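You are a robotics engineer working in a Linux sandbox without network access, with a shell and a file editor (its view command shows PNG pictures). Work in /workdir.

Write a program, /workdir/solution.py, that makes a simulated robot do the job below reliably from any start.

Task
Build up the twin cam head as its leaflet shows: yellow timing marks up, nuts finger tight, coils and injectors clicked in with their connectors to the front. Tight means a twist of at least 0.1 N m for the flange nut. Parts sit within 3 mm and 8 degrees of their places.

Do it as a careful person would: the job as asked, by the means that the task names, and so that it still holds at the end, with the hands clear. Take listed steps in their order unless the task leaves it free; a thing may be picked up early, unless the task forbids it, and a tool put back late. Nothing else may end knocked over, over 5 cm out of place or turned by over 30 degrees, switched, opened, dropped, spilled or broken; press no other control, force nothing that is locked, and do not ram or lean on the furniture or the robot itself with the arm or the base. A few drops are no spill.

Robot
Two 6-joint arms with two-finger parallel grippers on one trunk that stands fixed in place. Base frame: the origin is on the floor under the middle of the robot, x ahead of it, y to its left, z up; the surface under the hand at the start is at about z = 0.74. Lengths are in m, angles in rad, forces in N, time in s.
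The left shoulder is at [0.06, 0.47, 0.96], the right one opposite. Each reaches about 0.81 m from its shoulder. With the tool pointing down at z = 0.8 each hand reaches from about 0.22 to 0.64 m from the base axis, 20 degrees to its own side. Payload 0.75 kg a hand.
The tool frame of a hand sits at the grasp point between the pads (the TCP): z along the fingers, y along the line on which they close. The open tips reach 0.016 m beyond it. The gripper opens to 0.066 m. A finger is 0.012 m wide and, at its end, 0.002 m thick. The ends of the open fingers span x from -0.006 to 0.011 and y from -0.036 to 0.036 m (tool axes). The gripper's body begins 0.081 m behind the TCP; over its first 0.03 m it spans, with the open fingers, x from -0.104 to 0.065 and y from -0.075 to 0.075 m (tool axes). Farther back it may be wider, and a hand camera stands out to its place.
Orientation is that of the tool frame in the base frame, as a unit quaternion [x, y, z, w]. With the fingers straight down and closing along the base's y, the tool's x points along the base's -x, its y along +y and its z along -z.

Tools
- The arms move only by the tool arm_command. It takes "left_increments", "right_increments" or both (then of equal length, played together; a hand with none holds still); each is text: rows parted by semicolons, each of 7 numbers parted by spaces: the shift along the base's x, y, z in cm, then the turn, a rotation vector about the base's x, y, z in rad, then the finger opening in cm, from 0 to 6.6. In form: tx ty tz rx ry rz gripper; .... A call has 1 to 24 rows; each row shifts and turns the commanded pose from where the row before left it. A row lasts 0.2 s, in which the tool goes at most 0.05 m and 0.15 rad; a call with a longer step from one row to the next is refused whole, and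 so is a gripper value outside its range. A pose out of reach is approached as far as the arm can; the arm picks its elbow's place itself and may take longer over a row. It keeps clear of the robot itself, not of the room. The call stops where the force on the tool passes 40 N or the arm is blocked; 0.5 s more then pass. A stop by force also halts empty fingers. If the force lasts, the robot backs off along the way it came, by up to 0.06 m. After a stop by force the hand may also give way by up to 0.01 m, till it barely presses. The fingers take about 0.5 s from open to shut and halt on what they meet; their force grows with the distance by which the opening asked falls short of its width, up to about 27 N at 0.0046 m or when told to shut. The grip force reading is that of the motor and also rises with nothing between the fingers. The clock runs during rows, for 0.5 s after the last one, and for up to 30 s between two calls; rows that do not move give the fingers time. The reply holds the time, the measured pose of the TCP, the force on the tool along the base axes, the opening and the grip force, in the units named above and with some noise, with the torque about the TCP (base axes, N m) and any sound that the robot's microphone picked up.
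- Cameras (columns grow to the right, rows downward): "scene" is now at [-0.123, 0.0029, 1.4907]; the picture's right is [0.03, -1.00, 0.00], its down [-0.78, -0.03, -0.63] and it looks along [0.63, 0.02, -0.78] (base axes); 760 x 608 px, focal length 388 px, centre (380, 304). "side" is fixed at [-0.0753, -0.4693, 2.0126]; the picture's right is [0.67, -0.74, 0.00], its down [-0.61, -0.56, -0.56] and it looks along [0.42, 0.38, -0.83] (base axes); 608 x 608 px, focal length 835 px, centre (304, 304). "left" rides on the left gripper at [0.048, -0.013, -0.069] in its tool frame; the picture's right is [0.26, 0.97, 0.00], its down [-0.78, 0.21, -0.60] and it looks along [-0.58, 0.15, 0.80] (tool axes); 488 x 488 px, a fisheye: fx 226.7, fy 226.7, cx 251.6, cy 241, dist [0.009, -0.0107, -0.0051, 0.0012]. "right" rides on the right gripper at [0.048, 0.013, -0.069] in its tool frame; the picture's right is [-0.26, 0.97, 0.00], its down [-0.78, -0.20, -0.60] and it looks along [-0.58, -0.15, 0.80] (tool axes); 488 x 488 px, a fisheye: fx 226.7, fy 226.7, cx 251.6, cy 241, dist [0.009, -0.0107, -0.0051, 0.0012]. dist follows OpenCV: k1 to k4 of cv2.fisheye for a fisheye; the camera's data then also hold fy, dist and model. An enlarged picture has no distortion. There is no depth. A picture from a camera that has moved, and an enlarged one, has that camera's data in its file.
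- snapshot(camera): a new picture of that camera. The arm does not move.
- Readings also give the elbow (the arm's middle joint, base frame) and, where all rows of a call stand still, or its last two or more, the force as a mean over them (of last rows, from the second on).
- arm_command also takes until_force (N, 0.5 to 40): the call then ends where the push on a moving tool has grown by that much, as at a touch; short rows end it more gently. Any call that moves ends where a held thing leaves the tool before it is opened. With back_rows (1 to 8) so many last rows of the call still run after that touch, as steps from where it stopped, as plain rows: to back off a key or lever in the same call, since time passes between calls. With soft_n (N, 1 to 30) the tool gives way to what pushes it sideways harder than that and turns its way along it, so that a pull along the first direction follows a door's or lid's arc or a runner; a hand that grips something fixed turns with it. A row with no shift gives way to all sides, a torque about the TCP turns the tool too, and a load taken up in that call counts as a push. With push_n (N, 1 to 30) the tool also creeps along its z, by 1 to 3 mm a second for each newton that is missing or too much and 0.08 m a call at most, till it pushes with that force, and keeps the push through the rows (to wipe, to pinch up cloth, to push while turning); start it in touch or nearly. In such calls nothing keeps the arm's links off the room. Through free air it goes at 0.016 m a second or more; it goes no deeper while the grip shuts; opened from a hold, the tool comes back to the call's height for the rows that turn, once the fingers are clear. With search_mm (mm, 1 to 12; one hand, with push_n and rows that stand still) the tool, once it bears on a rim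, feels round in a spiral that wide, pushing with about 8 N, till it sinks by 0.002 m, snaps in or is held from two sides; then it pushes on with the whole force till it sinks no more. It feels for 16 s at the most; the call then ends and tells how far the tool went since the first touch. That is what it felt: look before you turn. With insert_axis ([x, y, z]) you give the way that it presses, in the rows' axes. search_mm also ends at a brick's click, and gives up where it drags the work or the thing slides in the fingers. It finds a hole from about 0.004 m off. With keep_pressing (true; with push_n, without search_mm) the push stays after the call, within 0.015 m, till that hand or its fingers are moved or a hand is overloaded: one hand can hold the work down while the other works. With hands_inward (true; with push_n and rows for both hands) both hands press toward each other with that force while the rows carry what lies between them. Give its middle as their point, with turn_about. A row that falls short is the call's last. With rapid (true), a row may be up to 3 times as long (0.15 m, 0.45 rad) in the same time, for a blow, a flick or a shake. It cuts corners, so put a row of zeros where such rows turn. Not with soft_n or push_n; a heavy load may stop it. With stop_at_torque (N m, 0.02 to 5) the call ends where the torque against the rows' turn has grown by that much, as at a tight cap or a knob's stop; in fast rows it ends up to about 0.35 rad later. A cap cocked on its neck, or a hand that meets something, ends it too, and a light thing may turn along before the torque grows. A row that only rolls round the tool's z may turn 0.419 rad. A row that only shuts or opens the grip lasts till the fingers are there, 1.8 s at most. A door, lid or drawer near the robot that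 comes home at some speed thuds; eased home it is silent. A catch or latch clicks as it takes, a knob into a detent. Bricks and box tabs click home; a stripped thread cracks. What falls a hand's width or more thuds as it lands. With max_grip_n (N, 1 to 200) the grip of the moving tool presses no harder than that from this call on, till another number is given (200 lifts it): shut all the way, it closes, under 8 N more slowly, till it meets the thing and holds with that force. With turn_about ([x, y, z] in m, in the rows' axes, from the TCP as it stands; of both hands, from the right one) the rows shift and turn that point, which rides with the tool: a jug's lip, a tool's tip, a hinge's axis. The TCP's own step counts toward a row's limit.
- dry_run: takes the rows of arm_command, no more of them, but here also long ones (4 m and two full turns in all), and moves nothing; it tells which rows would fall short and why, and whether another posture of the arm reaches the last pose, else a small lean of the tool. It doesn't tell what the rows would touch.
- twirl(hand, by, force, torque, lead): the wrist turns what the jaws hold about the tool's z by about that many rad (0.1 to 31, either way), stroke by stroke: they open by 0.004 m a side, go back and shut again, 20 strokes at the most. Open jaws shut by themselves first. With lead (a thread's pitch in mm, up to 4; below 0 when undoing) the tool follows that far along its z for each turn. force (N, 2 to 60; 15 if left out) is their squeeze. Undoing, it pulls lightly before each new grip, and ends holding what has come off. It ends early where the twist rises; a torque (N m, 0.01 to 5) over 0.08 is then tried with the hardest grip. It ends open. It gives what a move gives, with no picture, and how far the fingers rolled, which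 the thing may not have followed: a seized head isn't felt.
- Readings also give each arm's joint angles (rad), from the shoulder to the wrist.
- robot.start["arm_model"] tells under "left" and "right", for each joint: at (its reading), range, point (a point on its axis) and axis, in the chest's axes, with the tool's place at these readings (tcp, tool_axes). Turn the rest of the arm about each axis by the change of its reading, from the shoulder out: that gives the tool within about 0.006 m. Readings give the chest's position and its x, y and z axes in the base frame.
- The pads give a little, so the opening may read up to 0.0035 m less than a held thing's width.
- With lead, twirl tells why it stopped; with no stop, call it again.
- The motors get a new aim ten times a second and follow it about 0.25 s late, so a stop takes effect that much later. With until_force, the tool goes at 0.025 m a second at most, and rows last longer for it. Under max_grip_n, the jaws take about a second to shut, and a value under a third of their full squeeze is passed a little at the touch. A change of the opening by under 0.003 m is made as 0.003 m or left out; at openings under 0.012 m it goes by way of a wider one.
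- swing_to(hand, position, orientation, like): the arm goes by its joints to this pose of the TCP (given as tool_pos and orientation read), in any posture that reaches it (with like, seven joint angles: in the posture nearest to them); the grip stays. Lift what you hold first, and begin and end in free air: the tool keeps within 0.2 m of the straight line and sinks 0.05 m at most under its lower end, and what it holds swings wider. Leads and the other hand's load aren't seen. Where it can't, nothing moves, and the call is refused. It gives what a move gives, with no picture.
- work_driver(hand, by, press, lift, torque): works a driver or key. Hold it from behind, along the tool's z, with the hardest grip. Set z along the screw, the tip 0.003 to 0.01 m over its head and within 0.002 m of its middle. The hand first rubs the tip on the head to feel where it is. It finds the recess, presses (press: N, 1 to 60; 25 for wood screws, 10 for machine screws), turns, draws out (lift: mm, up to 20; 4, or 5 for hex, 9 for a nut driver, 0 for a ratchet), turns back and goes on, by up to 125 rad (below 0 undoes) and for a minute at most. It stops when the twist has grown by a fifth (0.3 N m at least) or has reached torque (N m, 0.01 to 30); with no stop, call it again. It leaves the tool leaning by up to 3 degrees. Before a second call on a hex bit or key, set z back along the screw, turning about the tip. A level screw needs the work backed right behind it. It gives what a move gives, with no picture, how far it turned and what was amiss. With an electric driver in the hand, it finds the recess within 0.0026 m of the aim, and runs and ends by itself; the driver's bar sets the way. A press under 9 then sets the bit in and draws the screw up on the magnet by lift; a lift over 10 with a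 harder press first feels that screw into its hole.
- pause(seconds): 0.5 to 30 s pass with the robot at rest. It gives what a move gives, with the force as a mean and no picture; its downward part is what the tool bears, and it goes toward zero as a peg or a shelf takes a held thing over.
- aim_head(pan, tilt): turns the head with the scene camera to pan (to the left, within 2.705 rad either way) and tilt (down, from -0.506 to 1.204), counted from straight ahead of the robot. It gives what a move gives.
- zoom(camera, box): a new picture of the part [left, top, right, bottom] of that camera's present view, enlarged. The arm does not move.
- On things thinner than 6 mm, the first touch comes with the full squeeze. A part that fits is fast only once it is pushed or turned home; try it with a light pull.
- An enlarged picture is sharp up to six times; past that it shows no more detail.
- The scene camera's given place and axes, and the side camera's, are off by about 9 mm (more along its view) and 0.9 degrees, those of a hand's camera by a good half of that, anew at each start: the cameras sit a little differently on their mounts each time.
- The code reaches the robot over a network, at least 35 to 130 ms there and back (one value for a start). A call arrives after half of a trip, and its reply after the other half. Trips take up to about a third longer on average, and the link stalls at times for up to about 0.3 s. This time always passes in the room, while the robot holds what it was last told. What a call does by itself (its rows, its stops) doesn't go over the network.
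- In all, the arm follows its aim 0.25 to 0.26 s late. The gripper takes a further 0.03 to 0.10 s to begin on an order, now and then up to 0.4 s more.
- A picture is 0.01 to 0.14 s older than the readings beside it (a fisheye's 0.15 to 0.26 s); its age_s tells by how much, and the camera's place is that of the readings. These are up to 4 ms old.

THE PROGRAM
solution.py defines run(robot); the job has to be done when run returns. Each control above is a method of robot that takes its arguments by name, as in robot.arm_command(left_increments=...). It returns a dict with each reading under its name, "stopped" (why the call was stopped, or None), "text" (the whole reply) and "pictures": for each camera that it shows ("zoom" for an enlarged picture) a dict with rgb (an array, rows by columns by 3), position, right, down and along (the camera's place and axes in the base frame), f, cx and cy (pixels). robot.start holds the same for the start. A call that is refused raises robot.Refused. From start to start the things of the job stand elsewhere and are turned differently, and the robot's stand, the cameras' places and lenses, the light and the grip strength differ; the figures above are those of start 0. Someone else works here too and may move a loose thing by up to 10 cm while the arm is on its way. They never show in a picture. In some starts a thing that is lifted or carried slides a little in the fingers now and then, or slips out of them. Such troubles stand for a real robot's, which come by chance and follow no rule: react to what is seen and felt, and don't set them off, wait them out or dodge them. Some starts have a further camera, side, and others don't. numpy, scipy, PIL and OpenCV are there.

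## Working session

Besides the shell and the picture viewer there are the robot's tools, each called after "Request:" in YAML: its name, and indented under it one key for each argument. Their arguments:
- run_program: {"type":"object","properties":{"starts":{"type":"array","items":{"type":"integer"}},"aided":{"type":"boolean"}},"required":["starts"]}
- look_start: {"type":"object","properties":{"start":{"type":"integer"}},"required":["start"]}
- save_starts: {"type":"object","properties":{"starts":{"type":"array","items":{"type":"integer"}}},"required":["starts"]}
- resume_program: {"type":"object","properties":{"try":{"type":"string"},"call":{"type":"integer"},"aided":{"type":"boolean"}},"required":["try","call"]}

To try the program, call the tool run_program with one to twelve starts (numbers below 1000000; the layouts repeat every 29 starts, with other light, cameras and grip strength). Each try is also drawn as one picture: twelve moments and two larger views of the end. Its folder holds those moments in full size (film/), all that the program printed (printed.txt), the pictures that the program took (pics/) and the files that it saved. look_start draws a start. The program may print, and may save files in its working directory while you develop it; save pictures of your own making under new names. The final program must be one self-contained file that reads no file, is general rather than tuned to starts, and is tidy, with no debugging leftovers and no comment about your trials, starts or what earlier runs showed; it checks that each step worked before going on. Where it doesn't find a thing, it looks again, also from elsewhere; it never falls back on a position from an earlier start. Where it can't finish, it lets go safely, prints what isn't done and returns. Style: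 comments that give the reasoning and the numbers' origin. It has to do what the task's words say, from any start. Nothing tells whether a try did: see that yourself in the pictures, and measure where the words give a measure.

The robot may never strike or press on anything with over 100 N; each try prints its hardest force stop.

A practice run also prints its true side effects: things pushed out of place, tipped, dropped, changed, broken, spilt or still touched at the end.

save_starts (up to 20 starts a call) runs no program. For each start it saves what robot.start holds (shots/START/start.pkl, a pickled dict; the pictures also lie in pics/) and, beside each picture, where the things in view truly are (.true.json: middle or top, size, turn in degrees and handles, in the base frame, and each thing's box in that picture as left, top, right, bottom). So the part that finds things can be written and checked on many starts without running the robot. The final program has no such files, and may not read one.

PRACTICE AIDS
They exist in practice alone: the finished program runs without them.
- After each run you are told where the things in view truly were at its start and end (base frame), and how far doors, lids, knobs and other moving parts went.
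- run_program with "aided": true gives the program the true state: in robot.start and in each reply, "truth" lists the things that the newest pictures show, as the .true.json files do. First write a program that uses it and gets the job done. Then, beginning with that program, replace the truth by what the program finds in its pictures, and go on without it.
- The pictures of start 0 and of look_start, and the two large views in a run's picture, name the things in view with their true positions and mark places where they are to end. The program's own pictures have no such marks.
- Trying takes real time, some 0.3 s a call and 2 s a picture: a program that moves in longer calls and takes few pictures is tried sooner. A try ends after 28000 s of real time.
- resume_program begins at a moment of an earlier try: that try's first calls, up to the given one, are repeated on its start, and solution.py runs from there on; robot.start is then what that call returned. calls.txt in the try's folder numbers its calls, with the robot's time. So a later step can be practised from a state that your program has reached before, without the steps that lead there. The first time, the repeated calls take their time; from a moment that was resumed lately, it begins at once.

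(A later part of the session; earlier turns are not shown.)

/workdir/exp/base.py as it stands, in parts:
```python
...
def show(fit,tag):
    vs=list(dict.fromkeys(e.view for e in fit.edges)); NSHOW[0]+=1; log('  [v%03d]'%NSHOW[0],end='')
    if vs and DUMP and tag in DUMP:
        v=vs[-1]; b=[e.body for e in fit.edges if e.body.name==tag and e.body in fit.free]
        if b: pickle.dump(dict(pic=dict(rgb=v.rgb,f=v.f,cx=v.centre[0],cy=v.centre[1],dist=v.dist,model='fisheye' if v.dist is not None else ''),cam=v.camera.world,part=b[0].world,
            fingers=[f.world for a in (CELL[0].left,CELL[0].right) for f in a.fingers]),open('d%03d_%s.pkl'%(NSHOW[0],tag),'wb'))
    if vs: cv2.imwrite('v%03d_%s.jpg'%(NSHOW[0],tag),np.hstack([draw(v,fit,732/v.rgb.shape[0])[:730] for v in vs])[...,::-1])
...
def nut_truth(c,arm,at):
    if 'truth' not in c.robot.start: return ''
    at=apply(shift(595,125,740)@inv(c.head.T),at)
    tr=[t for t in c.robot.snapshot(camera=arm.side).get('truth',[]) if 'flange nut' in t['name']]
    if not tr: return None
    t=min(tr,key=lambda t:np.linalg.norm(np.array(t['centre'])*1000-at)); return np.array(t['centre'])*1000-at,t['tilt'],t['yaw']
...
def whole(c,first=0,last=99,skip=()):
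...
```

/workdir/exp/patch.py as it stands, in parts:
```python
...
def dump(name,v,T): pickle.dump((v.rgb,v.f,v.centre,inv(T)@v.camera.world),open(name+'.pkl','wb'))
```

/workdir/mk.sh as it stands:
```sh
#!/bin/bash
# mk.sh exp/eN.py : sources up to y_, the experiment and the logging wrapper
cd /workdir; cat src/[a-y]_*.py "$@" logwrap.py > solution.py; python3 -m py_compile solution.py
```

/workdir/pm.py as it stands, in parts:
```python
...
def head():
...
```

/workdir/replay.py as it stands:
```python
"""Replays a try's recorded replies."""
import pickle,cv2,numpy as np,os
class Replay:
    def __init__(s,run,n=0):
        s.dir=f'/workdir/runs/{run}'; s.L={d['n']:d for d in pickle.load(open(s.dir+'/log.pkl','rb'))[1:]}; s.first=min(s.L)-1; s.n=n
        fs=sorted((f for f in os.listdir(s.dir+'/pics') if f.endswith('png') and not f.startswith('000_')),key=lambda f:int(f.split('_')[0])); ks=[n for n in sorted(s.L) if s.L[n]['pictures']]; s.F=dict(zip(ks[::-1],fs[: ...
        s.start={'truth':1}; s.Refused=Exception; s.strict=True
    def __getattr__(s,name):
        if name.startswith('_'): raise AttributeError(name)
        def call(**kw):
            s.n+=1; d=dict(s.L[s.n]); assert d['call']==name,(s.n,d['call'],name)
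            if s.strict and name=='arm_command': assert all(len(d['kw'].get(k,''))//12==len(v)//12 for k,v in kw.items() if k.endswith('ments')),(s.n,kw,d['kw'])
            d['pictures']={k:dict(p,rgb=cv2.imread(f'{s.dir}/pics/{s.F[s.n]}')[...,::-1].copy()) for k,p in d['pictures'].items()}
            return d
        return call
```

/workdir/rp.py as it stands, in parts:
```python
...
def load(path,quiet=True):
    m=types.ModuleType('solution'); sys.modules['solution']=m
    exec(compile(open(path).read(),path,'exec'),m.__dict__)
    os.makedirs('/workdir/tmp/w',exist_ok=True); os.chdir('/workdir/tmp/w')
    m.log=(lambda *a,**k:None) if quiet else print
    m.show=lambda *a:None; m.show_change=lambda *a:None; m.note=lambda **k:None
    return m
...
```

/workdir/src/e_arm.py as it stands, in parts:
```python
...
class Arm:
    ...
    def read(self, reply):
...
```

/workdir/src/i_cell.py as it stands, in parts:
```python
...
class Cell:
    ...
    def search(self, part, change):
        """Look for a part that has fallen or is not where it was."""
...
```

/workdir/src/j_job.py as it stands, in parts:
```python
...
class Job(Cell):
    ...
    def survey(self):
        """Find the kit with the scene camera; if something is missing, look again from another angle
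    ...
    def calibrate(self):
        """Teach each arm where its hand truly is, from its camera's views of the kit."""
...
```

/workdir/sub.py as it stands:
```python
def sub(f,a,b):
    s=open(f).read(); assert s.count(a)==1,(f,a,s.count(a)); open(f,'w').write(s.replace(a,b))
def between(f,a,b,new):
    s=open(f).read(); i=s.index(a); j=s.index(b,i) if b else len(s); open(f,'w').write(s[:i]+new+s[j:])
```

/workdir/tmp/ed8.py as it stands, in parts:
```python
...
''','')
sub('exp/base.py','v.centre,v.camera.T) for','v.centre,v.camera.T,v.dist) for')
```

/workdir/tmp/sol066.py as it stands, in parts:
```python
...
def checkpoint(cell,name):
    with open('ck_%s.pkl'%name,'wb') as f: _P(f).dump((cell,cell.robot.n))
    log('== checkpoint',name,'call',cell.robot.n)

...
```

Request:
resume_program:
  try: "073_start25"
  call: 799
  aided: true

```text
start 25: the program ran to its end; ended at 1508 s after 2 calls; force stops 0; side effects: twin nut0 is still touched; picture: runs/075_start25/film.png
truly, at the start (base frame, m): bucket tappet middle [0.525, 0.325, 0.755], turned -90.0 degrees; bucket tappet middle [0.525, 0.377, 0.755], turned -90.0 degrees; bucket tappet middle [0.525, 0.429, 0.755], turned -90.0 degrees; bucket tappet middle [0.525, 0.481, 0.755], turned -90.0 degrees; bucket tappet middle [0.581, 0.325, 0.755], turned -90.0 degrees; bucket tappet middle [0.581, 0.377, 0.755], turned -90.0 degrees; bucket tappet middle [0.581, 0.429, 0.755], turned -90.0 degrees; bucket tappet middle [0.581, 0.481, 0.755], turned -90.0 degrees; blue banded camshaft middle [0.619, -0.18, 0.773], turned -90.0 degrees; red banded camshaft middle [0.683, -0.18, 0.773], turned -90.0 degrees; bearing bridge middle [0.559, -0.132, 0.749], turned 2.0 degrees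; bearing bridge middle [0.382, -0.013, 0.749], turned -30.0 degrees; flange nut middle [0.468, -0.13, 0.746], turned -107.0 degrees; flange nut middle [0.428, -0.185, 0.746], turned -74.0 degrees; flange nut middle [0.552, -0.268, 0.746], turned -102.0 degrees; flange nut middle [0.488, -0.184, 0.746], turned -122.0 degrees
truly, at the end (base frame, m): bucket tappet middle [0.55, 0.063, 0.823], turned -90.0 degrees; bucket tappet middle [0.55, 0.099, 0.823], turned -165.0 degrees; bucket tappet middle [0.55, 0.151, 0.823], turned -120.0 degrees; bucket tappet middle [0.55, 0.187, 0.823], turned -164.0 degrees; bucket tappet middle [0.64, 0.063, 0.823], turned -90.0 degrees; bucket tappet middle [0.64, 0.099, 0.823], turned 180.0 degrees; bucket tappet middle [0.64, 0.151, 0.823], turned -75.0 degrees; blue banded camshaft middle [0.55, 0.131, 0.85], turned -90.0 degrees; red banded camshaft middle [0.64, 0.13, 0.85], turned -90.0 degrees; bearing bridge middle [0.594, 0.22, 0.859], turned 90.0 degrees; bearing bridge middle [0.596, 0.03, 0.859], turned 90.0 degrees; flange nut middle [0.525, 0.036, 0.884], turned -137.0 degrees; flange nut middle [0.665, 0.03, 0.875], turned 106.0 degrees; flange nut middle [0.552, -0.268, 0.746], turned -102.0 degrees; flange nut middle [0.488, -0.184, 0.746], turned -122.0 degrees; ignition coil middle [0.649, 0.325, 0.796], turned -90.0 degrees
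{'stopped': None, 't': 1507.8, 'left_tool_pos': [0.5221, 0.0288, 0.8959], 'left_orientation': [0.707, 0.65, -0.202, 0.193], 'left_force': [-12.2, 8.1, 1.2], 'left_mean force': [-10.74, 7.32, 0.86], 'left_ft_torque': [0.01, -0.06, 0.1], 'left_gripper_width': 0.0124, 'left_grip_force': 32.4, 'left_joint angles': [0.62, 0.937, 0.0, 0.716, 0.506, 1.211, -1.15], 'left_elbow': [0.2859, 0.3091, 1.0891], "left joints allow a turn about the tool's z of": [1.92, -4.189]}
[0.525, 0.036, 0.884] 1 -137.0
[0.665, 0.03, 0.875] 0 106.0
[0.552, -0.268, 0.746] 0 -102.0
[0.488, -0.184, 0.746] 0 -122.0
```

```bash
cd /workdir && rm -rf runs/074_* runs/075_*; python3 - <<'E'
from sub import *
sub('exp/base.py','''        if b: pickle.dump(dict(''','''        c=CELL[0]
        if b and c and (b[0].parent is c.left.hand or not b[0].placed): pickle.dump(dict(held=b[0].parent is c.left.hand,hand=c.left.hand.T,head=c.head.T,truth=nut_truth(c,c.left,b[0].centre),''')
E
cat > exp/n1.py <<'E'
DUMP=('nut',)
def experiment(robot):
    c=Job(robot); c.survey(); c.calibrate(); checkpoint(c,'cal'); whole(c)
E
./mk.sh exp/base.py exp/n1.py; grep -n "def pick_up" -A48 src/i_cell.py
```

```text
(no output)
```

Request:
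run_program:
  starts: [25,54,26,24,27,76,16,51,57]
  aided: true

```text
start 25: the program ran to its end; ended at 2793 s after 1467 calls; force stops 0; side effects: none; picture: runs/076_start25/film.png
truly, at the start (base frame, m): bucket tappet middle [0.525, 0.325, 0.755], turned -90.0 degrees; bucket tappet middle [0.525, 0.377, 0.755], turned -90.0 degrees; bucket tappet middle [0.525, 0.429, 0.755], turned -90.0 degrees; bucket tappet middle [0.525, 0.481, 0.755], turned -90.0 degrees; bucket tappet middle [0.581, 0.325, 0.755], turned -90.0 degrees; bucket tappet middle [0.581, 0.377, 0.755], turned -90.0 degrees; bucket tappet middle [0.581, 0.429, 0.755], turned -90.0 degrees; bucket tappet middle [0.581, 0.481, 0.755], turned -90.0 degrees; blue banded camshaft middle [0.619, -0.18, 0.773], turned -90.0 degrees; red banded camshaft middle [0.683, -0.18, 0.773], turned -90.0 degrees; bearing bridge middle [0.559, -0.132, 0.749], turned 2.0 degrees; bearing bridge middle [0.382, -0.013, 0.749], turned -30.0 degrees; flange nut middle [0.468, -0.13, 0.746], turned -107.0 degrees; flange nut middle [0.428, -0.185, 0.746], turned -74.0 degrees; flange nut middle [0.552, -0.268, 0.746], turned -102.0 degrees; flange nut middle [0.488, -0.184, 0.746], turned -122.0 degrees
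truly, at the end (base frame, m): bucket tappet middle [0.55, 0.063, 0.823], turned -89.0 degrees; bucket tappet middle [0.55, 0.099, 0.823], turned -164.0 degrees; bucket tappet middle [0.55, 0.151, 0.823], turned -118.0 degrees; bucket tappet middle [0.55, 0.187, 0.823], turned -166.0 degrees; bucket tappet middle [0.64, 0.063, 0.823], turned -90.0 degrees; bucket tappet middle [0.64, 0.099, 0.823], turned -180.0 degrees; bucket tappet middle [0.64, 0.151, 0.823], turned -75.0 degrees; bucket tappet middle [0.64, 0.187, 0.823], turned -90.0 degrees; blue banded camshaft middle [0.55, 0.131, 0.85], turned -90.0 degrees; red banded camshaft middle [0.64, 0.131, 0.85], turned -90.0 degrees; bearing bridge middle [0.595, 0.22, 0.859], turned 90.0 degrees; bearing bridge middle [0.596, 0.03, 0.859], turned 90.0 degrees; flange nut middle [0.525, 0.03, 0.875], turned -92.0 degrees; flange nut middle [0.665, 0.03, 0.875], turned 105.0 degrees; flange nut middle [0.525, 0.22, 0.875], turned 48.0 degrees; flange nut middle [0.665, 0.22, 0.875], turned 60.0 degrees
ALL DONE []

start 54: the program ran to its end; ended at 2896 s after 1540 calls; force stops 0; side effects: none; picture: runs/076_start54/film.png
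truly, at the start (base frame, m): bucket tappet middle [0.525, 0.325, 0.755], turned -90.0 degrees; bucket tappet middle [0.525, 0.377, 0.755], turned -90.0 degrees; bucket tappet middle [0.525, 0.429, 0.755], turned -90.0 degrees; bucket tappet middle [0.525, 0.481, 0.755], turned -90.0 degrees; bucket tappet middle [0.581, 0.325, 0.755], turned -90.0 degrees; bucket tappet middle [0.581, 0.377, 0.755], turned -90.0 degrees; bucket tappet middle [0.581, 0.429, 0.755], turned -90.0 degrees; bucket tappet middle [0.581, 0.481, 0.755], turned -90.0 degrees; blue banded camshaft middle [0.619, -0.18, 0.773], turned -90.0 degrees; red banded camshaft middle [0.683, -0.18, 0.773], turned -90.0 degrees; bearing bridge middle [0.559, -0.132, 0.749], turned 2.0 degrees; bearing bridge middle [0.382, -0.013, 0.749], turned -30.0 degrees; flange nut middle [0.468, -0.13, 0.746], turned -107.0 degrees; flange nut middle [0.428, -0.185, 0.746], turned -74.0 degrees; flange nut middle [0.551, -0.268, 0.746], turned -102.0 degrees; flange nut middle [0.488, -0.185, 0.746], turned -122.0 degrees
truly, at the end (base frame, m): bucket tappet middle [0.55, 0.063, 0.823], turned -90.0 degrees; bucket tappet middle [0.55, 0.099, 0.823], turned -165.0 degrees; bucket tappet middle [0.55, 0.151, 0.823], turned -120.0 degrees; bucket tappet middle [0.55, 0.187, 0.823], turned -165.0 degrees; bucket tappet middle [0.64, 0.063, 0.823], turned -90.0 degrees; bucket tappet middle [0.64, 0.099, 0.823], turned -179.0 degrees; bucket tappet middle [0.64, 0.151, 0.823], turned -75.0 degrees; bucket tappet middle [0.64, 0.187, 0.823], turned -89.0 degrees; blue banded camshaft middle [0.55, 0.129, 0.85], turned -90.0 degrees; red banded camshaft middle [0.64, 0.131, 0.85], turned -90.0 degrees;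 bearing bridge middle [0.596, 0.22, 0.859], turned 90.0 degrees; bearing bridge middle [0.596, 0.03, 0.859], turned 90.0 degrees; flange nut middle [0.525, 0.03, 0.875], turned -88.0 degrees; flange nut middle [0.665, 0.03, 0.875], turned -72.0 degrees; flange nut middle [0.525, 0.22, 0.875], turned -9.0 degrees; flange nut middle [0.665, 0.22, 0.875], turned 3.0 degrees
ALL DONE []

start 26: the program ran to its end; ended at 2733 s after 1588 calls; force stops 0; side effects: none; picture: runs/076_start26/film.png
truly, at the start (base frame, m): bucket tappet middle [0.525, 0.325, 0.755], turned -90.0 degrees; bucket tappet middle [0.525, 0.377, 0.755], turned -90.0 degrees; bucket tappet middle [0.525, 0.429, 0.755], turned -90.0 degrees; bucket tappet middle [0.525, 0.481, 0.755], turned -90.0 degrees; bucket tappet middle [0.581, 0.325, 0.755], turned -90.0 degrees; bucket tappet middle [0.581, 0.377, 0.755], turned -90.0 degrees; bucket tappet middle [0.581, 0.429, 0.755], turned -90.0 degrees; bucket tappet middle [0.581, 0.481, 0.755], turned -90.0 degrees; blue banded camshaft middle [0.619, -0.18, 0.773], turned -90.0 degrees; red banded camshaft middle [0.683, -0.18, 0.773], turned -90.0 degrees; bearing bridge middle [0.558, -0.133, 0.749], turned 4.0 degrees; bearing bridge middle [0.395, 0.003, 0.749], turned -22.0 degrees; flange nut middle [0.456, -0.133, 0.746], turned -119.0 degrees; flange nut middle [0.498, -0.196, 0.746], turned -66.0 degrees; flange nut middle [0.468, -0.285, 0.746], turned -98.0 degrees; flange nut middle [0.56, -0.319, 0.746], turned -102.0 degrees
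truly, at the end (base frame, m): bucket tappet middle [0.55, 0.063, 0.823], turned -91.0 degrees; bucket tappet middle [0.55, 0.099, 0.823], turned -150.0 degrees; bucket tappet middle [0.55, 0.151, 0.823], turned -119.0 degrees; bucket tappet middle [0.55, 0.187, 0.823], turned -165.0 degrees; bucket tappet middle [0.64, 0.063, 0.823], turned -75.0 degrees; bucket tappet middle [0.64, 0.099, 0.823], turned -180.0 degrees; bucket tappet middle [0.64, 0.151, 0.823], turned -75.0 degrees; bucket tappet middle [0.64, 0.187, 0.823], turned -132.0 degrees; blue banded camshaft middle [0.55, 0.131, 0.85], turned -90.0 degrees; red banded camshaft middle [0.64, 0.131, 0.85], turned -90.0 degrees; bearing bridge middle [0.595, 0.22, 0.859], turned 90.0 degrees; bearing bridge middle [0.596, 0.03, 0.859], turned 90.0 degrees; flange nut middle [0.665, 0.03, 0.875], turned 49.0 degrees; flange nut middle [0.665, 0.22, 0.875], turned 5.0 degrees; flange nut middle [0.525, 0.03, 0.875], turned -96.0 degrees; flange nut middle [0.525, 0.22, 0.875], turned 51.0 degrees
ALL DONE []

start 24: the program ran to its end; ended at 2670 s after 1430 calls; force stops 0; side effects: none; picture: runs/076_start24/film.png
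truly, at the start (base frame, m): bucket tappet middle [0.525, 0.325, 0.755], turned -90.0 degrees; bucket tappet middle [0.525, 0.377, 0.755], turned -90.0 degrees; bucket tappet middle [0.525, 0.429, 0.755], turned -90.0 degrees; bucket tappet middle [0.525, 0.481, 0.755], turned -90.0 degrees; bucket tappet middle [0.581, 0.325, 0.755], turned -90.0 degrees; bucket tappet middle [0.581, 0.377, 0.755], turned -90.0 degrees; bucket tappet middle [0.581, 0.429, 0.755], turned -90.0 degrees; bucket tappet middle [0.581, 0.481, 0.755], turned -90.0 degrees; blue banded camshaft middle [0.619, -0.18, 0.773], turned -90.0 degrees; red banded camshaft middle [0.683, -0.18, 0.773], turned -90.0 degrees; bearing bridge middle [0.557, -0.145, 0.749], turned 1.0 degrees; bearing bridge middle [0.39, -0.044, 0.749], turned 15.0 degrees; flange nut middle [0.502, -0.195, 0.746], turned -87.0 degrees; flange nut middle [0.599, -0.346, 0.746], turned -119.0 degrees; flange nut middle [0.467, -0.256, 0.746], turned -106.0 degrees; flange nut middle [0.444, -0.331, 0.746], turned -72.0 degrees
truly, at the end (base frame, m): bucket tappet middle [0.55, 0.063, 0.823], turned -165.0 degrees; bucket tappet middle [0.55, 0.099, 0.823], turned -91.0 degrees; bucket tappet middle [0.55, 0.151, 0.823], turned -120.0 degrees; bucket tappet middle [0.55, 0.187, 0.823], turned -165.0 degrees; bucket tappet middle [0.64, 0.063, 0.823], turned -89.0 degrees; bucket tappet middle [0.64, 0.099, 0.823], turned -105.0 degrees; bucket tappet middle [0.64, 0.151, 0.823], turned -148.0 degrees; bucket tappet middle [0.64, 0.187, 0.823], turned -106.0 degrees; blue banded camshaft middle [0.55, 0.13, 0.85], turned -90.0 degrees; red banded camshaft middle [0.64, 0.13, 0.85], turned -90.0 degrees; bearing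 bridge middle [0.595, 0.22, 0.859], turned -90.0 degrees; bearing bridge middle [0.595, 0.03, 0.859], turned 90.0 degrees; flange nut middle [0.665, 0.22, 0.875], turned -175.0 degrees; flange nut middle [0.525, 0.22, 0.875], turned -10.0 degrees; flange nut middle [0.525, 0.03, 0.875], turned 38.0 degrees; flange nut middle [0.665, 0.03, 0.875], turned 111.0 degrees
ALL DONE []

start 27: the program ran to its end; ended at 2782 s after 1521 calls; force stops 0; side effects: none; picture: runs/076_start27/film.png
truly, at the start (base frame, m): bucket tappet middle [0.525, 0.325, 0.755], turned -90.0 degrees; bucket tappet middle [0.525, 0.377, 0.755], turned -90.0 degrees; bucket tappet middle [0.525, 0.429, 0.755], turned -90.0 degrees; bucket tappet middle [0.525, 0.481, 0.755], turned -90.0 degrees; bucket tappet middle [0.581, 0.325, 0.755], turned -90.0 degrees; bucket tappet middle [0.581, 0.377, 0.755], turned -90.0 degrees; bucket tappet middle [0.581, 0.429, 0.755], turned -90.0 degrees; bucket tappet middle [0.581, 0.481, 0.755], turned -90.0 degrees; blue banded camshaft middle [0.619, -0.18, 0.773], turned -90.0 degrees; red banded camshaft middle [0.683, -0.18, 0.773], turned -90.0 degrees; bearing bridge middle [0.552, -0.126, 0.749], turned 1.0 degrees; bearing bridge middle [0.456, -0.1, 0.749], turned 5.0 degrees; flange nut middle [0.457, -0.265, 0.746], turned -98.0 degrees; flange nut middle [0.509, -0.202, 0.746], turned -77.0 degrees; flange nut middle [0.512, -0.152, 0.746], turned -115.0 degrees; flange nut middle [0.538, -0.315, 0.746], turned -95.0 degrees
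truly, at the end (base frame, m): bucket tappet middle [0.55, 0.063, 0.823], turned -89.0 degrees; bucket tappet middle [0.55, 0.099, 0.823], turned -164.0 degrees; bucket tappet middle [0.55, 0.151, 0.823], turned -123.0 degrees; bucket tappet middle [0.55, 0.187, 0.823], turned -179.0 degrees; bucket tappet middle [0.64, 0.063, 0.823], turned -89.0 degrees; bucket tappet middle [0.64, 0.099, 0.823], turned -103.0 degrees; bucket tappet middle [0.64, 0.151, 0.823], turned -148.0 degrees; bucket tappet middle [0.64, 0.187, 0.823], turned -105.0 degrees; blue banded camshaft middle [0.55, 0.131, 0.85], turned -90.0 degrees; red banded camshaft middle [0.64, 0.131, 0.85], turned -90.0 degrees; bearing bridge middle [0.596, 0.22, 0.859], turned 90.0 degrees; bearing bridge middle [0.595, 0.03, 0.859], turned 90.0 degrees; flange nut middle [0.665, 0.03, 0.875], turned 46.0 degrees; flange nut middle [0.525, 0.03, 0.875], turned 101.0 degrees; flange nut middle [0.665, 0.22, 0.875], turned 55.0 degrees; flange nut middle [0.525, 0.22, 0.875], turned 49.0 degrees
ALL DONE []

start 76: the program ran to its end; ended at 2723 s after 1572 calls; force stops 0; side effects: none; picture: runs/076_start76/film.png
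truly, at the start (base frame, m): bucket tappet middle [0.525, 0.325, 0.755], turned -90.0 degrees; bucket tappet middle [0.525, 0.377, 0.755], turned -90.0 degrees; bucket tappet middle [0.525, 0.429, 0.755], turned -90.0 degrees; bucket tappet middle [0.525, 0.481, 0.755], turned -90.0 degrees; bucket tappet middle [0.581, 0.325, 0.755], turned -90.0 degrees; bucket tappet middle [0.581, 0.377, 0.755], turned -90.0 degrees; bucket tappet middle [0.581, 0.429, 0.755], turned -90.0 degrees; bucket tappet middle [0.581, 0.481, 0.755], turned -90.0 degrees; blue banded camshaft middle [0.619, -0.18, 0.773], turned -90.0 degrees; red banded camshaft middle [0.683, -0.18, 0.773], turned -90.0 degrees; bearing bridge middle [0.547, -0.111, 0.749], turned 3.0 degrees; bearing bridge middle [0.425, -0.032, 0.749], turned 15.0 degrees; flange nut middle [0.458, -0.207, 0.746], turned -95.0 degrees; flange nut middle [0.446, -0.293, 0.746], turned -59.0 degrees; flange nut middle [0.502, -0.242, 0.746], turned -70.0 degrees; flange nut middle [0.528, -0.301, 0.746], turned -114.0 degrees
truly, at the end (base frame, m): bucket tappet middle [0.55, 0.063, 0.823], turned -104.0 degrees; bucket tappet middle [0.55, 0.099, 0.823], turned -90.0 degrees; bucket tappet middle [0.55, 0.151, 0.823], turned -120.0 degrees; bucket tappet middle [0.55, 0.187, 0.823], turned -167.0 degrees; bucket tappet middle [0.64, 0.063, 0.823], turned -90.0 degrees; bucket tappet middle [0.64, 0.099, 0.823], turned -105.0 degrees; bucket tappet middle [0.64, 0.151, 0.823], turned -146.0 degrees; bucket tappet middle [0.64, 0.187, 0.823], turned -105.0 degrees; blue banded camshaft middle [0.55, 0.13, 0.85], turned -90.0 degrees; red banded camshaft middle [0.64, 0.13, 0.85], turned -90.0 degrees; bearing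 bridge middle [0.595, 0.22, 0.859], turned 90.0 degrees; bearing bridge middle [0.595, 0.03, 0.859], turned 90.0 degrees; flange nut middle [0.525, 0.03, 0.875], turned 30.0 degrees; flange nut middle [0.665, 0.03, 0.875], turned 108.0 degrees; flange nut middle [0.665, 0.22, 0.875], turned 121.0 degrees; flange nut middle [0.525, 0.22, 0.875], turned -16.0 degrees
ALL DONE []

start 16: the program ran to its end; ended at 3109 s after 1826 calls; force stops 1, the hardest at 71 N; side effects: none; picture: runs/076_start16/film.png
truly, at the start (base frame, m): bucket tappet middle [0.525, 0.325, 0.755], turned -90.0 degrees; bucket tappet middle [0.525, 0.377, 0.755], turned -90.0 degrees; bucket tappet middle [0.525, 0.429, 0.755], turned -90.0 degrees; bucket tappet middle [0.525, 0.481, 0.755], turned -90.0 degrees; bucket tappet middle [0.581, 0.325, 0.755], turned -90.0 degrees; bucket tappet middle [0.581, 0.377, 0.755], turned -90.0 degrees; bucket tappet middle [0.581, 0.429, 0.755], turned -90.0 degrees; bucket tappet middle [0.581, 0.481, 0.755], turned -90.0 degrees; blue banded camshaft middle [0.619, -0.18, 0.773], turned -90.0 degrees; red banded camshaft middle [0.683, -0.18, 0.773], turned -90.0 degrees; bearing bridge middle [0.463, -0.081, 0.749], turned 1.0 degrees; bearing bridge middle [0.421, -0.073, 0.749], turned 2.0 degrees; flange nut middle [0.47, -0.26, 0.746], turned -61.0 degrees; flange nut middle [0.545, -0.331, 0.746], turned -72.0 degrees; flange nut middle [0.565, -0.265, 0.746], turned -104.0 degrees; flange nut middle [0.474, -0.31, 0.746], turned -111.0 degrees
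truly, at the end (base frame, m): bucket tappet middle [0.55, 0.063, 0.823], turned -90.0 degrees; bucket tappet middle [0.55, 0.099, 0.823], turned -165.0 degrees; bucket tappet middle [0.55, 0.151, 0.823], turned -121.0 degrees; bucket tappet middle [0.55, 0.187, 0.823], turned -169.0 degrees; bucket tappet middle [0.64, 0.063, 0.823], turned 40.0 degrees; bucket tappet middle [0.64, 0.099, 0.823], turned 167.0 degrees; bucket tappet middle [0.64, 0.151, 0.823], turned -148.0 degrees; bucket tappet middle [0.64, 0.187, 0.823], turned -91.0 degrees; blue banded camshaft middle [0.55, 0.13, 0.85], turned -90.0 degrees; red banded camshaft middle [0.64, 0.13, 0.85], turned -90.0 degrees; bearing bridge middle [0.595, 0.22, 0.859], turned 90.0 degrees; bearing bridge middle [0.595, 0.03, 0.859], turned 90.0 degrees; flange nut middle [0.665, 0.03, 0.875], turned 110.0 degrees; flange nut middle [0.665, 0.22, 0.875], turned 3.0 degrees; flange nut middle [0.525, 0.22, 0.875], turned -5.0 degrees; flange nut middle [0.525, 0.03, 0.875], turned -28.0 degrees
ALL DONE []

start 51: the program ran to its end; ended at 2556 s after 1412 calls; force stops 0; side effects: none; picture: runs/076_start51/film.png
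truly, at the start (base frame, m): bucket tappet middle [0.525, 0.325, 0.755], turned -90.0 degrees; bucket tappet middle [0.525, 0.377, 0.755], turned -90.0 degrees; bucket tappet middle [0.525, 0.429, 0.755], turned -90.0 degrees; bucket tappet middle [0.525, 0.481, 0.755], turned -90.0 degrees; bucket tappet middle [0.581, 0.325, 0.755], turned -90.0 degrees; bucket tappet middle [0.581, 0.377, 0.755], turned -90.0 degrees; bucket tappet middle [0.581, 0.429, 0.755], turned -90.0 degrees; bucket tappet middle [0.581, 0.481, 0.755], turned -90.0 degrees; blue banded camshaft middle [0.619, -0.18, 0.773], turned -90.0 degrees; red banded camshaft middle [0.683, -0.18, 0.773], turned -90.0 degrees; bearing bridge middle [0.469, -0.133, 0.749], turned -3.0 degrees; bearing bridge middle [0.38, -0.051, 0.749], turned 29.0 degrees; flange nut middle [0.514, -0.174, 0.746], turned -67.0 degrees; flange nut middle [0.47, -0.335, 0.746], turned -55.0 degrees; flange nut middle [0.528, -0.244, 0.746], turned -85.0 degrees; flange nut middle [0.6, -0.338, 0.746], turned -79.0 degrees
truly, at the end (base frame, m): bucket tappet middle [0.55, 0.063, 0.823], turned -90.0 degrees; bucket tappet middle [0.55, 0.099, 0.823], turned -179.0 degrees; bucket tappet middle [0.55, 0.151, 0.823], turned -121.0 degrees; bucket tappet middle [0.55, 0.187, 0.823], turned 179.0 degrees; bucket tappet middle [0.64, 0.063, 0.823], turned -90.0 degrees; bucket tappet middle [0.64, 0.099, 0.823], turned 180.0 degrees; bucket tappet middle [0.64, 0.151, 0.823], turned -79.0 degrees; bucket tappet middle [0.64, 0.187, 0.823], turned -90.0 degrees; blue banded camshaft middle [0.55, 0.13, 0.85], turned -90.0 degrees; red banded camshaft middle [0.64, 0.13, 0.85], turned -90.0 degrees; bearing bridge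 middle [0.596, 0.22, 0.859], turned 90.0 degrees; bearing bridge middle [0.596, 0.03, 0.859], turned 90.0 degrees; flange nut middle [0.525, 0.03, 0.875], turned -30.0 degrees; flange nut middle [0.665, 0.03, 0.875], turned 106.0 degrees; flange nut middle [0.665, 0.22, 0.875], turned -2.0 degrees; flange nut middle [0.525, 0.22, 0.875], turned 46.0 degrees
ALL DONE []

start 57: the program ran to its end; ended at 2481 s after 1412 calls; force stops 0; side effects: none; picture: runs/076_start57/film.png
truly, at the start (base frame, m): bucket tappet middle [0.525, 0.325, 0.755], turned -90.0 degrees; bucket tappet middle [0.525, 0.377, 0.755], turned -90.0 degrees; bucket tappet middle [0.525, 0.429, 0.755], turned -90.0 degrees; bucket tappet middle [0.525, 0.481, 0.755], turned -90.0 degrees; bucket tappet middle [0.581, 0.325, 0.755], turned -90.0 degrees; bucket tappet middle [0.581, 0.377, 0.755], turned -90.0 degrees; bucket tappet middle [0.581, 0.429, 0.755], turned -90.0 degrees; bucket tappet middle [0.581, 0.481, 0.755], turned -90.0 degrees; blue banded camshaft middle [0.619, -0.18, 0.773], turned -90.0 degrees; red banded camshaft middle [0.683, -0.18, 0.773], turned -90.0 degrees; bearing bridge middle [0.551, -0.109, 0.749], turned 6.0 degrees; bearing bridge middle [0.477, -0.05, 0.749], turned -6.0 degrees; flange nut middle [0.446, -0.18, 0.746], turned -68.0 degrees; flange nut middle [0.562, -0.233, 0.746], turned -72.0 degrees; flange nut middle [0.545, -0.296, 0.746], turned -63.0 degrees; flange nut middle [0.383, -0.221, 0.746], turned -104.0 degrees
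truly, at the end (base frame, m): bucket tappet middle [0.55, 0.063, 0.823], turned -165.0 degrees; bucket tappet middle [0.55, 0.099, 0.823], turned -90.0 degrees; bucket tappet middle [0.55, 0.151, 0.823], turned -120.0 degrees; bucket tappet middle [0.55, 0.187, 0.823], turned -165.0 degrees; bucket tappet middle [0.64, 0.063, 0.823], turned -91.0 degrees; bucket tappet middle [0.64, 0.099, 0.823], turned -106.0 degrees; bucket tappet middle [0.64, 0.151, 0.823], turned -149.0 degrees; bucket tappet middle [0.64, 0.187, 0.823], turned -106.0 degrees; blue banded camshaft middle [0.55, 0.13, 0.85], turned -90.0 degrees; red banded camshaft middle [0.64, 0.131, 0.85], turned -90.0 degrees; bearing bridge middle [0.595, 0.22, 0.859], turned 90.0 degrees; bearing bridge middle [0.595, 0.03, 0.859], turned 90.0 degrees; flange nut middle [0.525, 0.03, 0.875], turned 90.0 degrees; flange nut middle [0.525, 0.22, 0.875], turned 46.0 degrees; flange nut middle [0.665, 0.22, 0.875], turned 121.0 degrees; flange nut middle [0.665, 0.03, 0.875], turned 47.0 degrees
ALL DONE []
```

```bash
cd /workdir && for s in 25 54 26 24 27 76 51 57; do rm -rf runs/076_start$s/pics; done; grep "TROUBLE\|STOPPED" runs/076_*/log.txt | cut -c10-190 | sed 's/array//g; s/log.txt://'; grep -n -B22 -A8 "STOPPED" runs/076_start16/log.txt | grep -v "guess\|sighted" | cut -c1-170 | head -70
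```

```text
start16/TROUBLE the tappet slipped out of the fingers ('v002', ([580., 325., 755.]), [(([582., 377., 755.]), 0, -103.0), (([525., 325., 755.]), 0, -90.0)])
start16/TROUBLE the tappet is not where it was ('v011', ([399., 335., 756.]), [(([400., 340., 754.]), 90, 69.0), (([525., 325., 755.]), 0, -90.0)])
start16/TROUBLE the tappet slipped out of the fingers ('v042', ([525., 481., 755.]), [(([524., 482., 755.]), 0, -88.0), (([640., 187., 823.]), 0, -91.0)])
start16/TROUBLE the camshaft slipped out of the fingers ('v053', ([332.,   1., 767.]), [(([426.,  -2., 761.]), 42, -103.0), (([ 683., -180.,  773.]), 0, -90.0
start16/TROUBLE the camshaft slipped out of the fingers ('v066', ([402., 338., 767.]), [(([405., 347., 761.]), 17, -93.0), (([ 683., -180.,  773.]), 0, -90.0)
start16/   STOPPED stopped in row 4 (left hand): the force on the tool passed its limit at 71 N (the readings are from after the stop); the commanded pose is now the measure
start16/TROUBLE the nut is not where it was ('v130', ([351.,   2., 746.]), [(([409., -53., 746.]), 0, -4.0), (([665.,  30., 875.]), 0, 110.0)])
start24/TROUBLE something is in the way of the camshaft ('v033', ([292.,   1., 786.]), [(([292.,   6., 778.]), 4, -91.0), (([550., 130., 850.]), 0, -90.0)])
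start24/TROUBLE the nut is not where it was ('v092', ([390.,   4., 746.]), [(([449., -30., 746.]), 0, 55.0), (([525.,  30., 875.]), 0, 38.0)])
start25/TROUBLE the nut is not where it was ('v113', ([349.,   5., 746.]), [(([395., -62., 746.]), 0, 2.0), (([525.,  30., 875.]), 0, -92.0)])
start26/TROUBLE the tappet does not go in ('v015', ([642., 190., 848.]), [(([632., 183., 847.]), 0, 166.0), (([640., 151., 823.]), 0, -76.0)])
start26/TROUBLE the fingers do not get to the nut ('v066', ([665.,  30., 881.]), [(([665.,  30., 882.]), 0, -89.0), (([ 498., -196.,  746.]), 0, -66.0)])
start27/TROUBLE the fingers do not get to the bridge ('v048', ([ 551., -125.,  749.]), [(([ 552., -126.,  749.]), 0, 1.0), (([595.,  30., 859.]), 0, 90.0)])
start54/TROUBLE something is in the way of the camshaft ('v036', ([286.,  72., 778.]), [(([285.,  77., 771.]), 5, -71.0), (([550., 129., 850.]), 1, -90.0)])
start54/TROUBLE something is in the way of the camshaft ('v038', ([349.,  98., 778.]), [(([347., 101., 770.]), 2, -33.0), (([550., 129., 850.]), 1, -90.0)])
start57/TROUBLE the fingers do not get to the coil ('v128', ([649., 385., 796.]), [])
start76/TROUBLE the bridge is not where it was ('v049', ([349.,   1., 749.]), [(([287.,  10., 749.]), 0, 60.0), (([595.,  30., 859.]), 0, 90.0)])
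741-  [v108]  look nut marks None part 0.70 0.73 [0.46 0.03 1.25 0.12 0.19 0.03] hand [0. 0. 0. 0. 0. 0.]
742-   lower [-0.14  0.19  4.89  0.21 -0.07  0.29] 2.2
743-   lower [-0.65 -0.51  1.22  0.09 -0.    0.45] 2.7
744-   lower [-0.41 -0.33  0.86  0.15 -0.08  0.46] 5.8
745-   seam [839. 231.] [ 79. 231.] 1030.9 1030.9 [760 608]
746-   changed nut [339.59  -0.33 746.3 ] 1.00
747-  [v109]  spot nut 0.65 [ 0.25 -0.57  0.   -0.01 -0.   -0.37]
748- grasp nut left merit 0.51 tool [ 0.81  0.   -0.59] [4.28 0.   7.74]
749- grasp nut left merit 0.51 tool [ 0.81  0.   -0.59] [4.28 0.   7.74]
752-  [v110]  look nut marks 0.77 part 0.86 0.77 [ 1.07 -0.8   0.17  0.02  0.03  0.84] hand [ 0.15 -0.04 -0.42 -0.   -0.09 -0.01]
753-  at [-0.46  0.28 -0.52  0.24 -0.25 -0.07]
754-  grip 12.2 [-1.08 -0.77 -0.29 -0.01 -0.3  -0.39] 29.1
755-  lifted [ 0.   -1.07 23.95  0.22 -0.21 -0.38] [ 4.  -3.6 -6.7] t 1519.4 call 923
759-  [v111]  look nut marks 0.79 part 0.62 0.61 [-0.1   0.04  0.38 -0.11 -0.15 -0.37] hand [-0.11 -0.02  0.1   0.02 -0.08 -0.01]
760-  go miss [-1.69  0.07 -1.23 -0.22  0.64  0.5 ]
761-  go miss [ 0.   -0.45 -0.41 -0.09  0.01  0.13]
762-   poised [ 0.92 -0.76  5.89]
763:   STOPPED stopped in row 4 (left hand): the force on the tool passed its limit at 71 N (the readings are from after the stop); the commanded pose is now the measured
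764-   down [-0.16 -0.36 -2.53] 4.1
765-  ENTER True [-0.36 -0.21 -2.53 -0.23 -0.3   0.12] call 941
769-  [v112]  look nut marks 0.73 part 0.65 0.64 [0.76 0.03 0.97 0.13 0.24 0.77] hand [-0.11 -0.1   0.04 -0.01  0.01 -0.13]
770-  ON? [ 0.45 -0.18  0.29 -0.1  -0.08  1.01]
771-  stroke 23 w 12.2 h 7.4 t 1547.3 back [ 0.5  -1.22 -1.96]
```

```bash
cd /workdir && python3 - <<'E'
import pickle,numpy as np
L=pickle.load(open('runs/076_start16/log.pkl','rb'))
for d in L[928:944]:
    if d['call']=='arm_command':
        R=np.array([r.split() for r in d['kw']['left_increments'].split(';')],float)
        print(d['n'],len(R),(R[:,:3].sum(0)*10).round(1),np.array(d['left_tool_pos'])*1000,d['left_force'],np.array(d['left_joint angles'])[[1,3,5]],{k:v for k,v in d['kw'].items() if k!='left_increments'})
print(L[941]['kw']); print(L[941]['stopped'])
E
sed -n 215,308p src/e_arm.py; sed -n 337,354p src/e_arm.py
```

```text
929 4 [-3.6 -7.5 -0.7] [663.6  46.9 913.6] [-10.0, 7.3, 0.8] [0.948 0.826 0.4  ] {}
930 3 [ 5.8  6.7 -0.5] [665.1  46.6 912.4] [-12.0, 6.2, 1.8] [0.955 0.822 0.391] {}
931 3 [-2.6  0.3  8.8] [665.   47.1 911.9] [6.7, -4.9, -1.3] [0.955 0.82  0.396] {}
932 3 [ 0.1 -0.3 -9.9] [665.8  46.6 911.3] [3.9, -4.2, 0.6] [0.955 0.827 0.377] {}
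933 3 [ 0.1 -0.1  6.1] [665.   47.4 909.4] [4.8, -3.0, -1.9] [0.955 0.829 0.384] {}
934 3 [-0.6 -0.2 -9.1] [664.2  47.4 904.9] [7.0, -4.8, -0.3] [0.956 0.845 0.365] {}
935 3 [ 1.5 -1.3  5.9] [665.3  46.9 912.5] [-10.2, 7.1, 0.1] [0.955 0.822 0.387] {}
936 3 [-1.8  0.7 -1.6] [665.3  47.1 910.8] [3.8, -2.6, 0.8] [0.955 0.827 0.38 ] {}
937 3 [ 0.2  0.3 -0.8] [665.3  47.1 910.8] [4.5, -3.3, 1.1] [0.955 0.827 0.38 ] {}
938 3 [-0.3 -0.3 -1. ] [665.4  47.  911. ] [2.9, -1.6, 1.4] [0.955 0.827 0.379] {}
939 3 [0.5 0.7 6.2] [664.7  47.5 909.5] [-1.8, 0.7, -1.7] [0.955 0.829 0.387] {}
940 3 [-0.6 -0.6 -9.2] [665.8  46.8 910.6] [3.1, -2.4, 1.9] [0.955 0.831 0.37 ] {}
941 4 [ -1.4  -1.9 -13.3] [664.9  47.3 902.2] [1.8, -1.4, 4.1] [0.962 0.845 0.354] {}
942 3 [-0.2  0.8  2.1] [665.   47.5 902.4] [4.9, -2.9, 1.7] [0.962 0.846 0.353] {}
{'left_increments': '-0.04595 -0.13247 -0.83818 0.00000 0.00000 0.00000 0.00000;-0.09216 -0.05380 -0.49422 0.00000 0.00000 0.00000 0.00000;0.00000 0.00000 0.00000 0.00000 0.00000 0.00000 0.00000;0.00000 0.00000 0.00000 0.00000 0.00000 0.00000 0.00000'}
stopped in row 4 (left hand): the force on the tool passed its limit at 71 N (the readings are from after the stop); the commanded pose is now the measured one
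                self.drive.lose(self.q)
                return False
            short |= "out of reach" in self.reply["text"]
        self.drive.sent(command, np.abs(rows)[:, 3:].sum() > 0.01)
        if short:
            log('   SHORT')
            self.drive.lose(self.q)
        return True

    def lost(self):
        part, self.held = self.held, None
        part.attach(None)
        log('   LOST', part.name, six(to_six(part.T)), self.reply["stopped"], self.reply.get("heard"), 't', self.reply['t'])
        if not part.placed:         # it lies about where it came from, or else below
            near = np.linalg.norm((part.T - part.home)[:2, 3]) < 60
            part.T, part.fallen = part.home if near else part.on_bench(part.T, part.centre[:2]), True
        self.drive.carry(0.0, self.q)
        self.drive.lose(self.q)
        raise Trouble(f"the {part.name} slipped out of the fingers")

    def steps_through(self, commands, longest=49):
        poses = [self.kinematics.forward(c) for c in commands]
        steps = []
        for before, after in zip(poses, poses[1:]):
            step = difference(after, before)
            n = int(max(np.linalg.norm(step[:3]) / longest, np.linalg.norm(step[3:]) / 0.148)) + 1
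            steps += [step / n] * n
        return steps

    def spared(self, poses):
        """Under a camshaft the shoulder stalls when it has to rise against more than 10.4 N m.  Beyond
        9.8 N m it is kept from rising, and the elbow and wrist do the lifting by rolling the shaft."""
        def rolled(angle):
            return T @ self.held.T @ turn(angle * Y) @ inv(self.held.T)

        def shoulder(angle):
            found = self.joints_for(rolled(angle), q)
            return np.inf if found is None else found[1]

        q, roll, result = self.q, 0.0, []
        for k, T in enumerate(poses + poses[-1:] * 30):
            spare = 9.8 - self.drive.strain(q)
            if k >= len(poses) and (roll == 0 or spare < 0):
                break
            highest = q[1] - (0.008 + 0.016 * spare) * (spare > 0)
            low, roll = max(0.0, roll - 0.06), roll + 0.3
            if shoulder(low) >= highest:
                roll = low
            while roll - low > 1e-5:
                middle = (low + roll) / 2
                low, roll = (low, middle) if shoulder(middle) >= highest else (middle, roll)
            result.append(rolled(roll))
            q = self.joints_for(result[-1], q)
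            if q is None:
                break
        return result

    def follow(self, poses, free=True, push=np.zeros(6), longest=49, **options):
        """Take the hand through these poses, one a row, with a steady push (N and N mm) if asked.
        Each joint's slack is taken up as it sets off or turns back."""
        drive, path = self.drive, [self.q]
        commands, lead = [drive.command], drive.lead(self.q)
        poses = self.spared(poses) if drive.load > 3 else poses
        for T in poses:
            q = self.joints_for(T, path[-1])
            if q is None and T is not poses[-1]:        # as when it sets off from the very end of its reach
                continue
            if q is None or np.abs(q - path[-1]).max() > 0.9 or q[4] < min(0, self.q[4] - 0.1):     # the wrist must not fold over
                raise Trouble(f"the {self.side} arm does not reach {T[:3, 3].round()}")
            sag, band = drive.slack(q)
            lead = np.clip(np.clip(lead, -band, band) + band * (q - path[-1]) / 0.001, -band, band)
            commands.append(q + sag + lead + self.kinematics.jacobian(q)[1].T @ push / drive.STIFFNESS)
            path.append(q)
        done = self.play(self.steps_through(commands, longest), commands[-1], **options)
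        if free and not done:
            raise Trouble(f"the {self.side} arm was stopped on its way")
        if free:                # a fast joint overshoots its edge
            gentle = np.abs(np.diff(path, axis=0)).max() < 0.03
            drive.learn(self.q, np.sign(lead) * (gentle & (np.sign(lead) * (self.q - path[0]) > 0.003) & (np.abs(lead) >= band)))
        return done

    def go(self, *goals, pace=30.0, **options):
        """Straight from goal to goal at so many mm a row, easing in and out.  Under a load a jerk
        shows as a force, and the stop that follows would let the arm sag, so it goes slower then."""
        poses, before, pace = [], self.hand.T, min(pace, 13 if self.drive.load else pace)
        for goal in goals:
            way = difference(goal, before)
            rows = max(np.linalg.norm(way[:3]) / pace, np.linalg.norm(way[3:]) / min(0.11, pace / 150))
            n = int(np.ceil(rows + 1.5)) if rows > 0.3 else 1
            pacing = np.minimum(np.minimum(np.arange(n, 0, -1) / 3, np.arange(1, n + 1) / 2), 1)
            poses += [moved(before, way * s) for s in np.cumsum(pacing) / pacing.sum()]
            before = goal
        return self.follow(poses, longest=49 if self.drive.load > 3 else min(49, 1.6 * pace), **options)

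                tries = np.vstack([step, step + self.random.normal(0, spread, (200, 3))])
                total = lead + scatter + tries @ to_joints.T
                misses = ((total - np.clip(total, -band, band)) @ effect.T - wanted.ravel()) * weights
                step = tries[np.argmin(np.sum(misses ** 2, 2).mean(0) + 0.001 * np.sum((tries - wanted.mean(0)) ** 2, 1))]
            total = lead + to_joints @ step
            lead = np.clip(total, -band, band)
            q = q + total - lead
            command = self.kinematics.inverse(shift(*step) @ self.kinematics.forward(command), command)
            if command is None:
                raise Trouble(f"the {self.side} arm is at the end of its reach")
            steps.append(np.r_[step, 0, 0, 0])
        asked = command - drive.command
        done = self.play(steps, command, **options)
        note(slide=(by.mean(0), (apply(self.calibration.predict(q)[0], points) - start).mean(0), (apply(self.calibration.predict(self.q)[0], points) - start).mean(0), free))
        if done and free:       # the reading of a joint at rest wavers by 0.002 rad, and gives a little to its spring
            drive.learn(self.q, np.sign(asked) * (np.sign(asked) * (self.q - before - 0.08 * asked) > 0.002))
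        return done
```

```bash
cd /workdir && python3 - <<'E'
import glob,re
for p in sorted(glob.glob('runs/0[67]*/log.txt')):
    if p[5:8]<'063': continue
    L=[l for l in open(p).read().split('\n') if 'guess' not in l and 'sighted' not in l]; step=''
    for i,l in enumerate(L):
        if l.startswith('====='): step=l[6:36]
        if 'STOPPED' in l and 'limit at' in l: print(p[5:-8],step,'|',re.search(r'row \d+',l).group(0),re.search(r'at (\d+) N',l).group(1),'|',L[i-1].strip()[:40],'|',L[i+1].strip()[:40])
E
grep -h "ON?" runs/076_*/log.txt | wc -l; ls runs/076_start25/d*.pkl | wc -l; cat rp.py | head -30
```

```text
063_start61 fit_nut [ 70. -95. 135.] attem | row 4 40 | poised [-1.23  0.06  4.24] | down [-0.41  0.69 -0.79] -0.6
064_start92 click_in [  0. -44. 151.] atte | row 4 40 | press 25 [-1.61  1.14 -1.07  0.14  0.77  | press 27 [-2.51  1.42 -1.31  0.43  0.72 
065_start34 click_in [  0.  44. 151.] atte | row 4 40 | press 25 [-1.16  0.92 -1.11 -0.05  0.62  | press 27 [-2.86 -1.03 -0.84 -0.12  0.64 
065_start96 fit_nut [ 70. -95. 135.] attem | row 3 40 | poised [0.19 1.02 2.77] | down [ 0.37 -0.69 -0.94] -0.6
066_start34 fit_nut [ 70. -95. 135.] attem | row 2 40 | poised [-0.37  0.52  2.04] | down [0.05 0.6  0.32] 0.1
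067_start121 fit_nut [ 70. -95. 135.] attem | row 8 40 | ON? [ 1.07 -0.24 -0.23  1.44  2.32 -0.06 | TROUBLE the fingers missed the nut
067_start121 click_in [ -0. -44. 151.] atte | row 4 40 | press 19 [-0.87  0.77 -1.52 -0.06  0.69  | press 22 [-1.59  1.06 -0.57  0.08  0.54 
068_start148 click_in [  0.  44. 151.] atte | row 4 40 | press 22 [-1.5   1.32 -0.32  0.32  0.32  | press 25 [-2.36 -0.36  0.04 -0.08  0.51 
068_start149 click_in [  0. -44. 151.] atte | row 4 40 | press 22 [-1.7   1.66 -1.03  0.39  0.4   | press 25 [-1.84  1.52 -0.53  0.22  0.29 
076_start16 fit_nut [ 70. -95. 135.] attem | row 4 71 | poised [ 0.92 -0.76  5.89] | down [-0.16 -0.36 -2.53] 4.1
36
21
"""load(sol) -> namespace ; at(ns,run,ck) -> cell on a Replay"""
import sys,os,types,pickle,numpy as np
sys.path.insert(0,'/workdir')
from replay import Replay
def load(path,quiet=True):
    m=types.ModuleType('solution'); sys.modules['solution']=m
    exec(compile(open(path).read(),path,'exec'),m.__dict__)
    os.makedirs('/workdir/tmp/w',exist_ok=True); os.chdir('/workdir/tmp/w')
    m.log=(lambda *a,**k:None) if quiet else print
    m.show=lambda *a:None; m.show_change=lambda *a:None; m.note=lambda **k:None
    return m
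def at(m,run,ck):
    r=Replay(run); r.strict=False
    return m.restore(r,f'/workdir/runs/{run}/ck_{ck}.pkl')
class Refused(Exception): pass
sys.modules['__main__'].Refused=Refused
```

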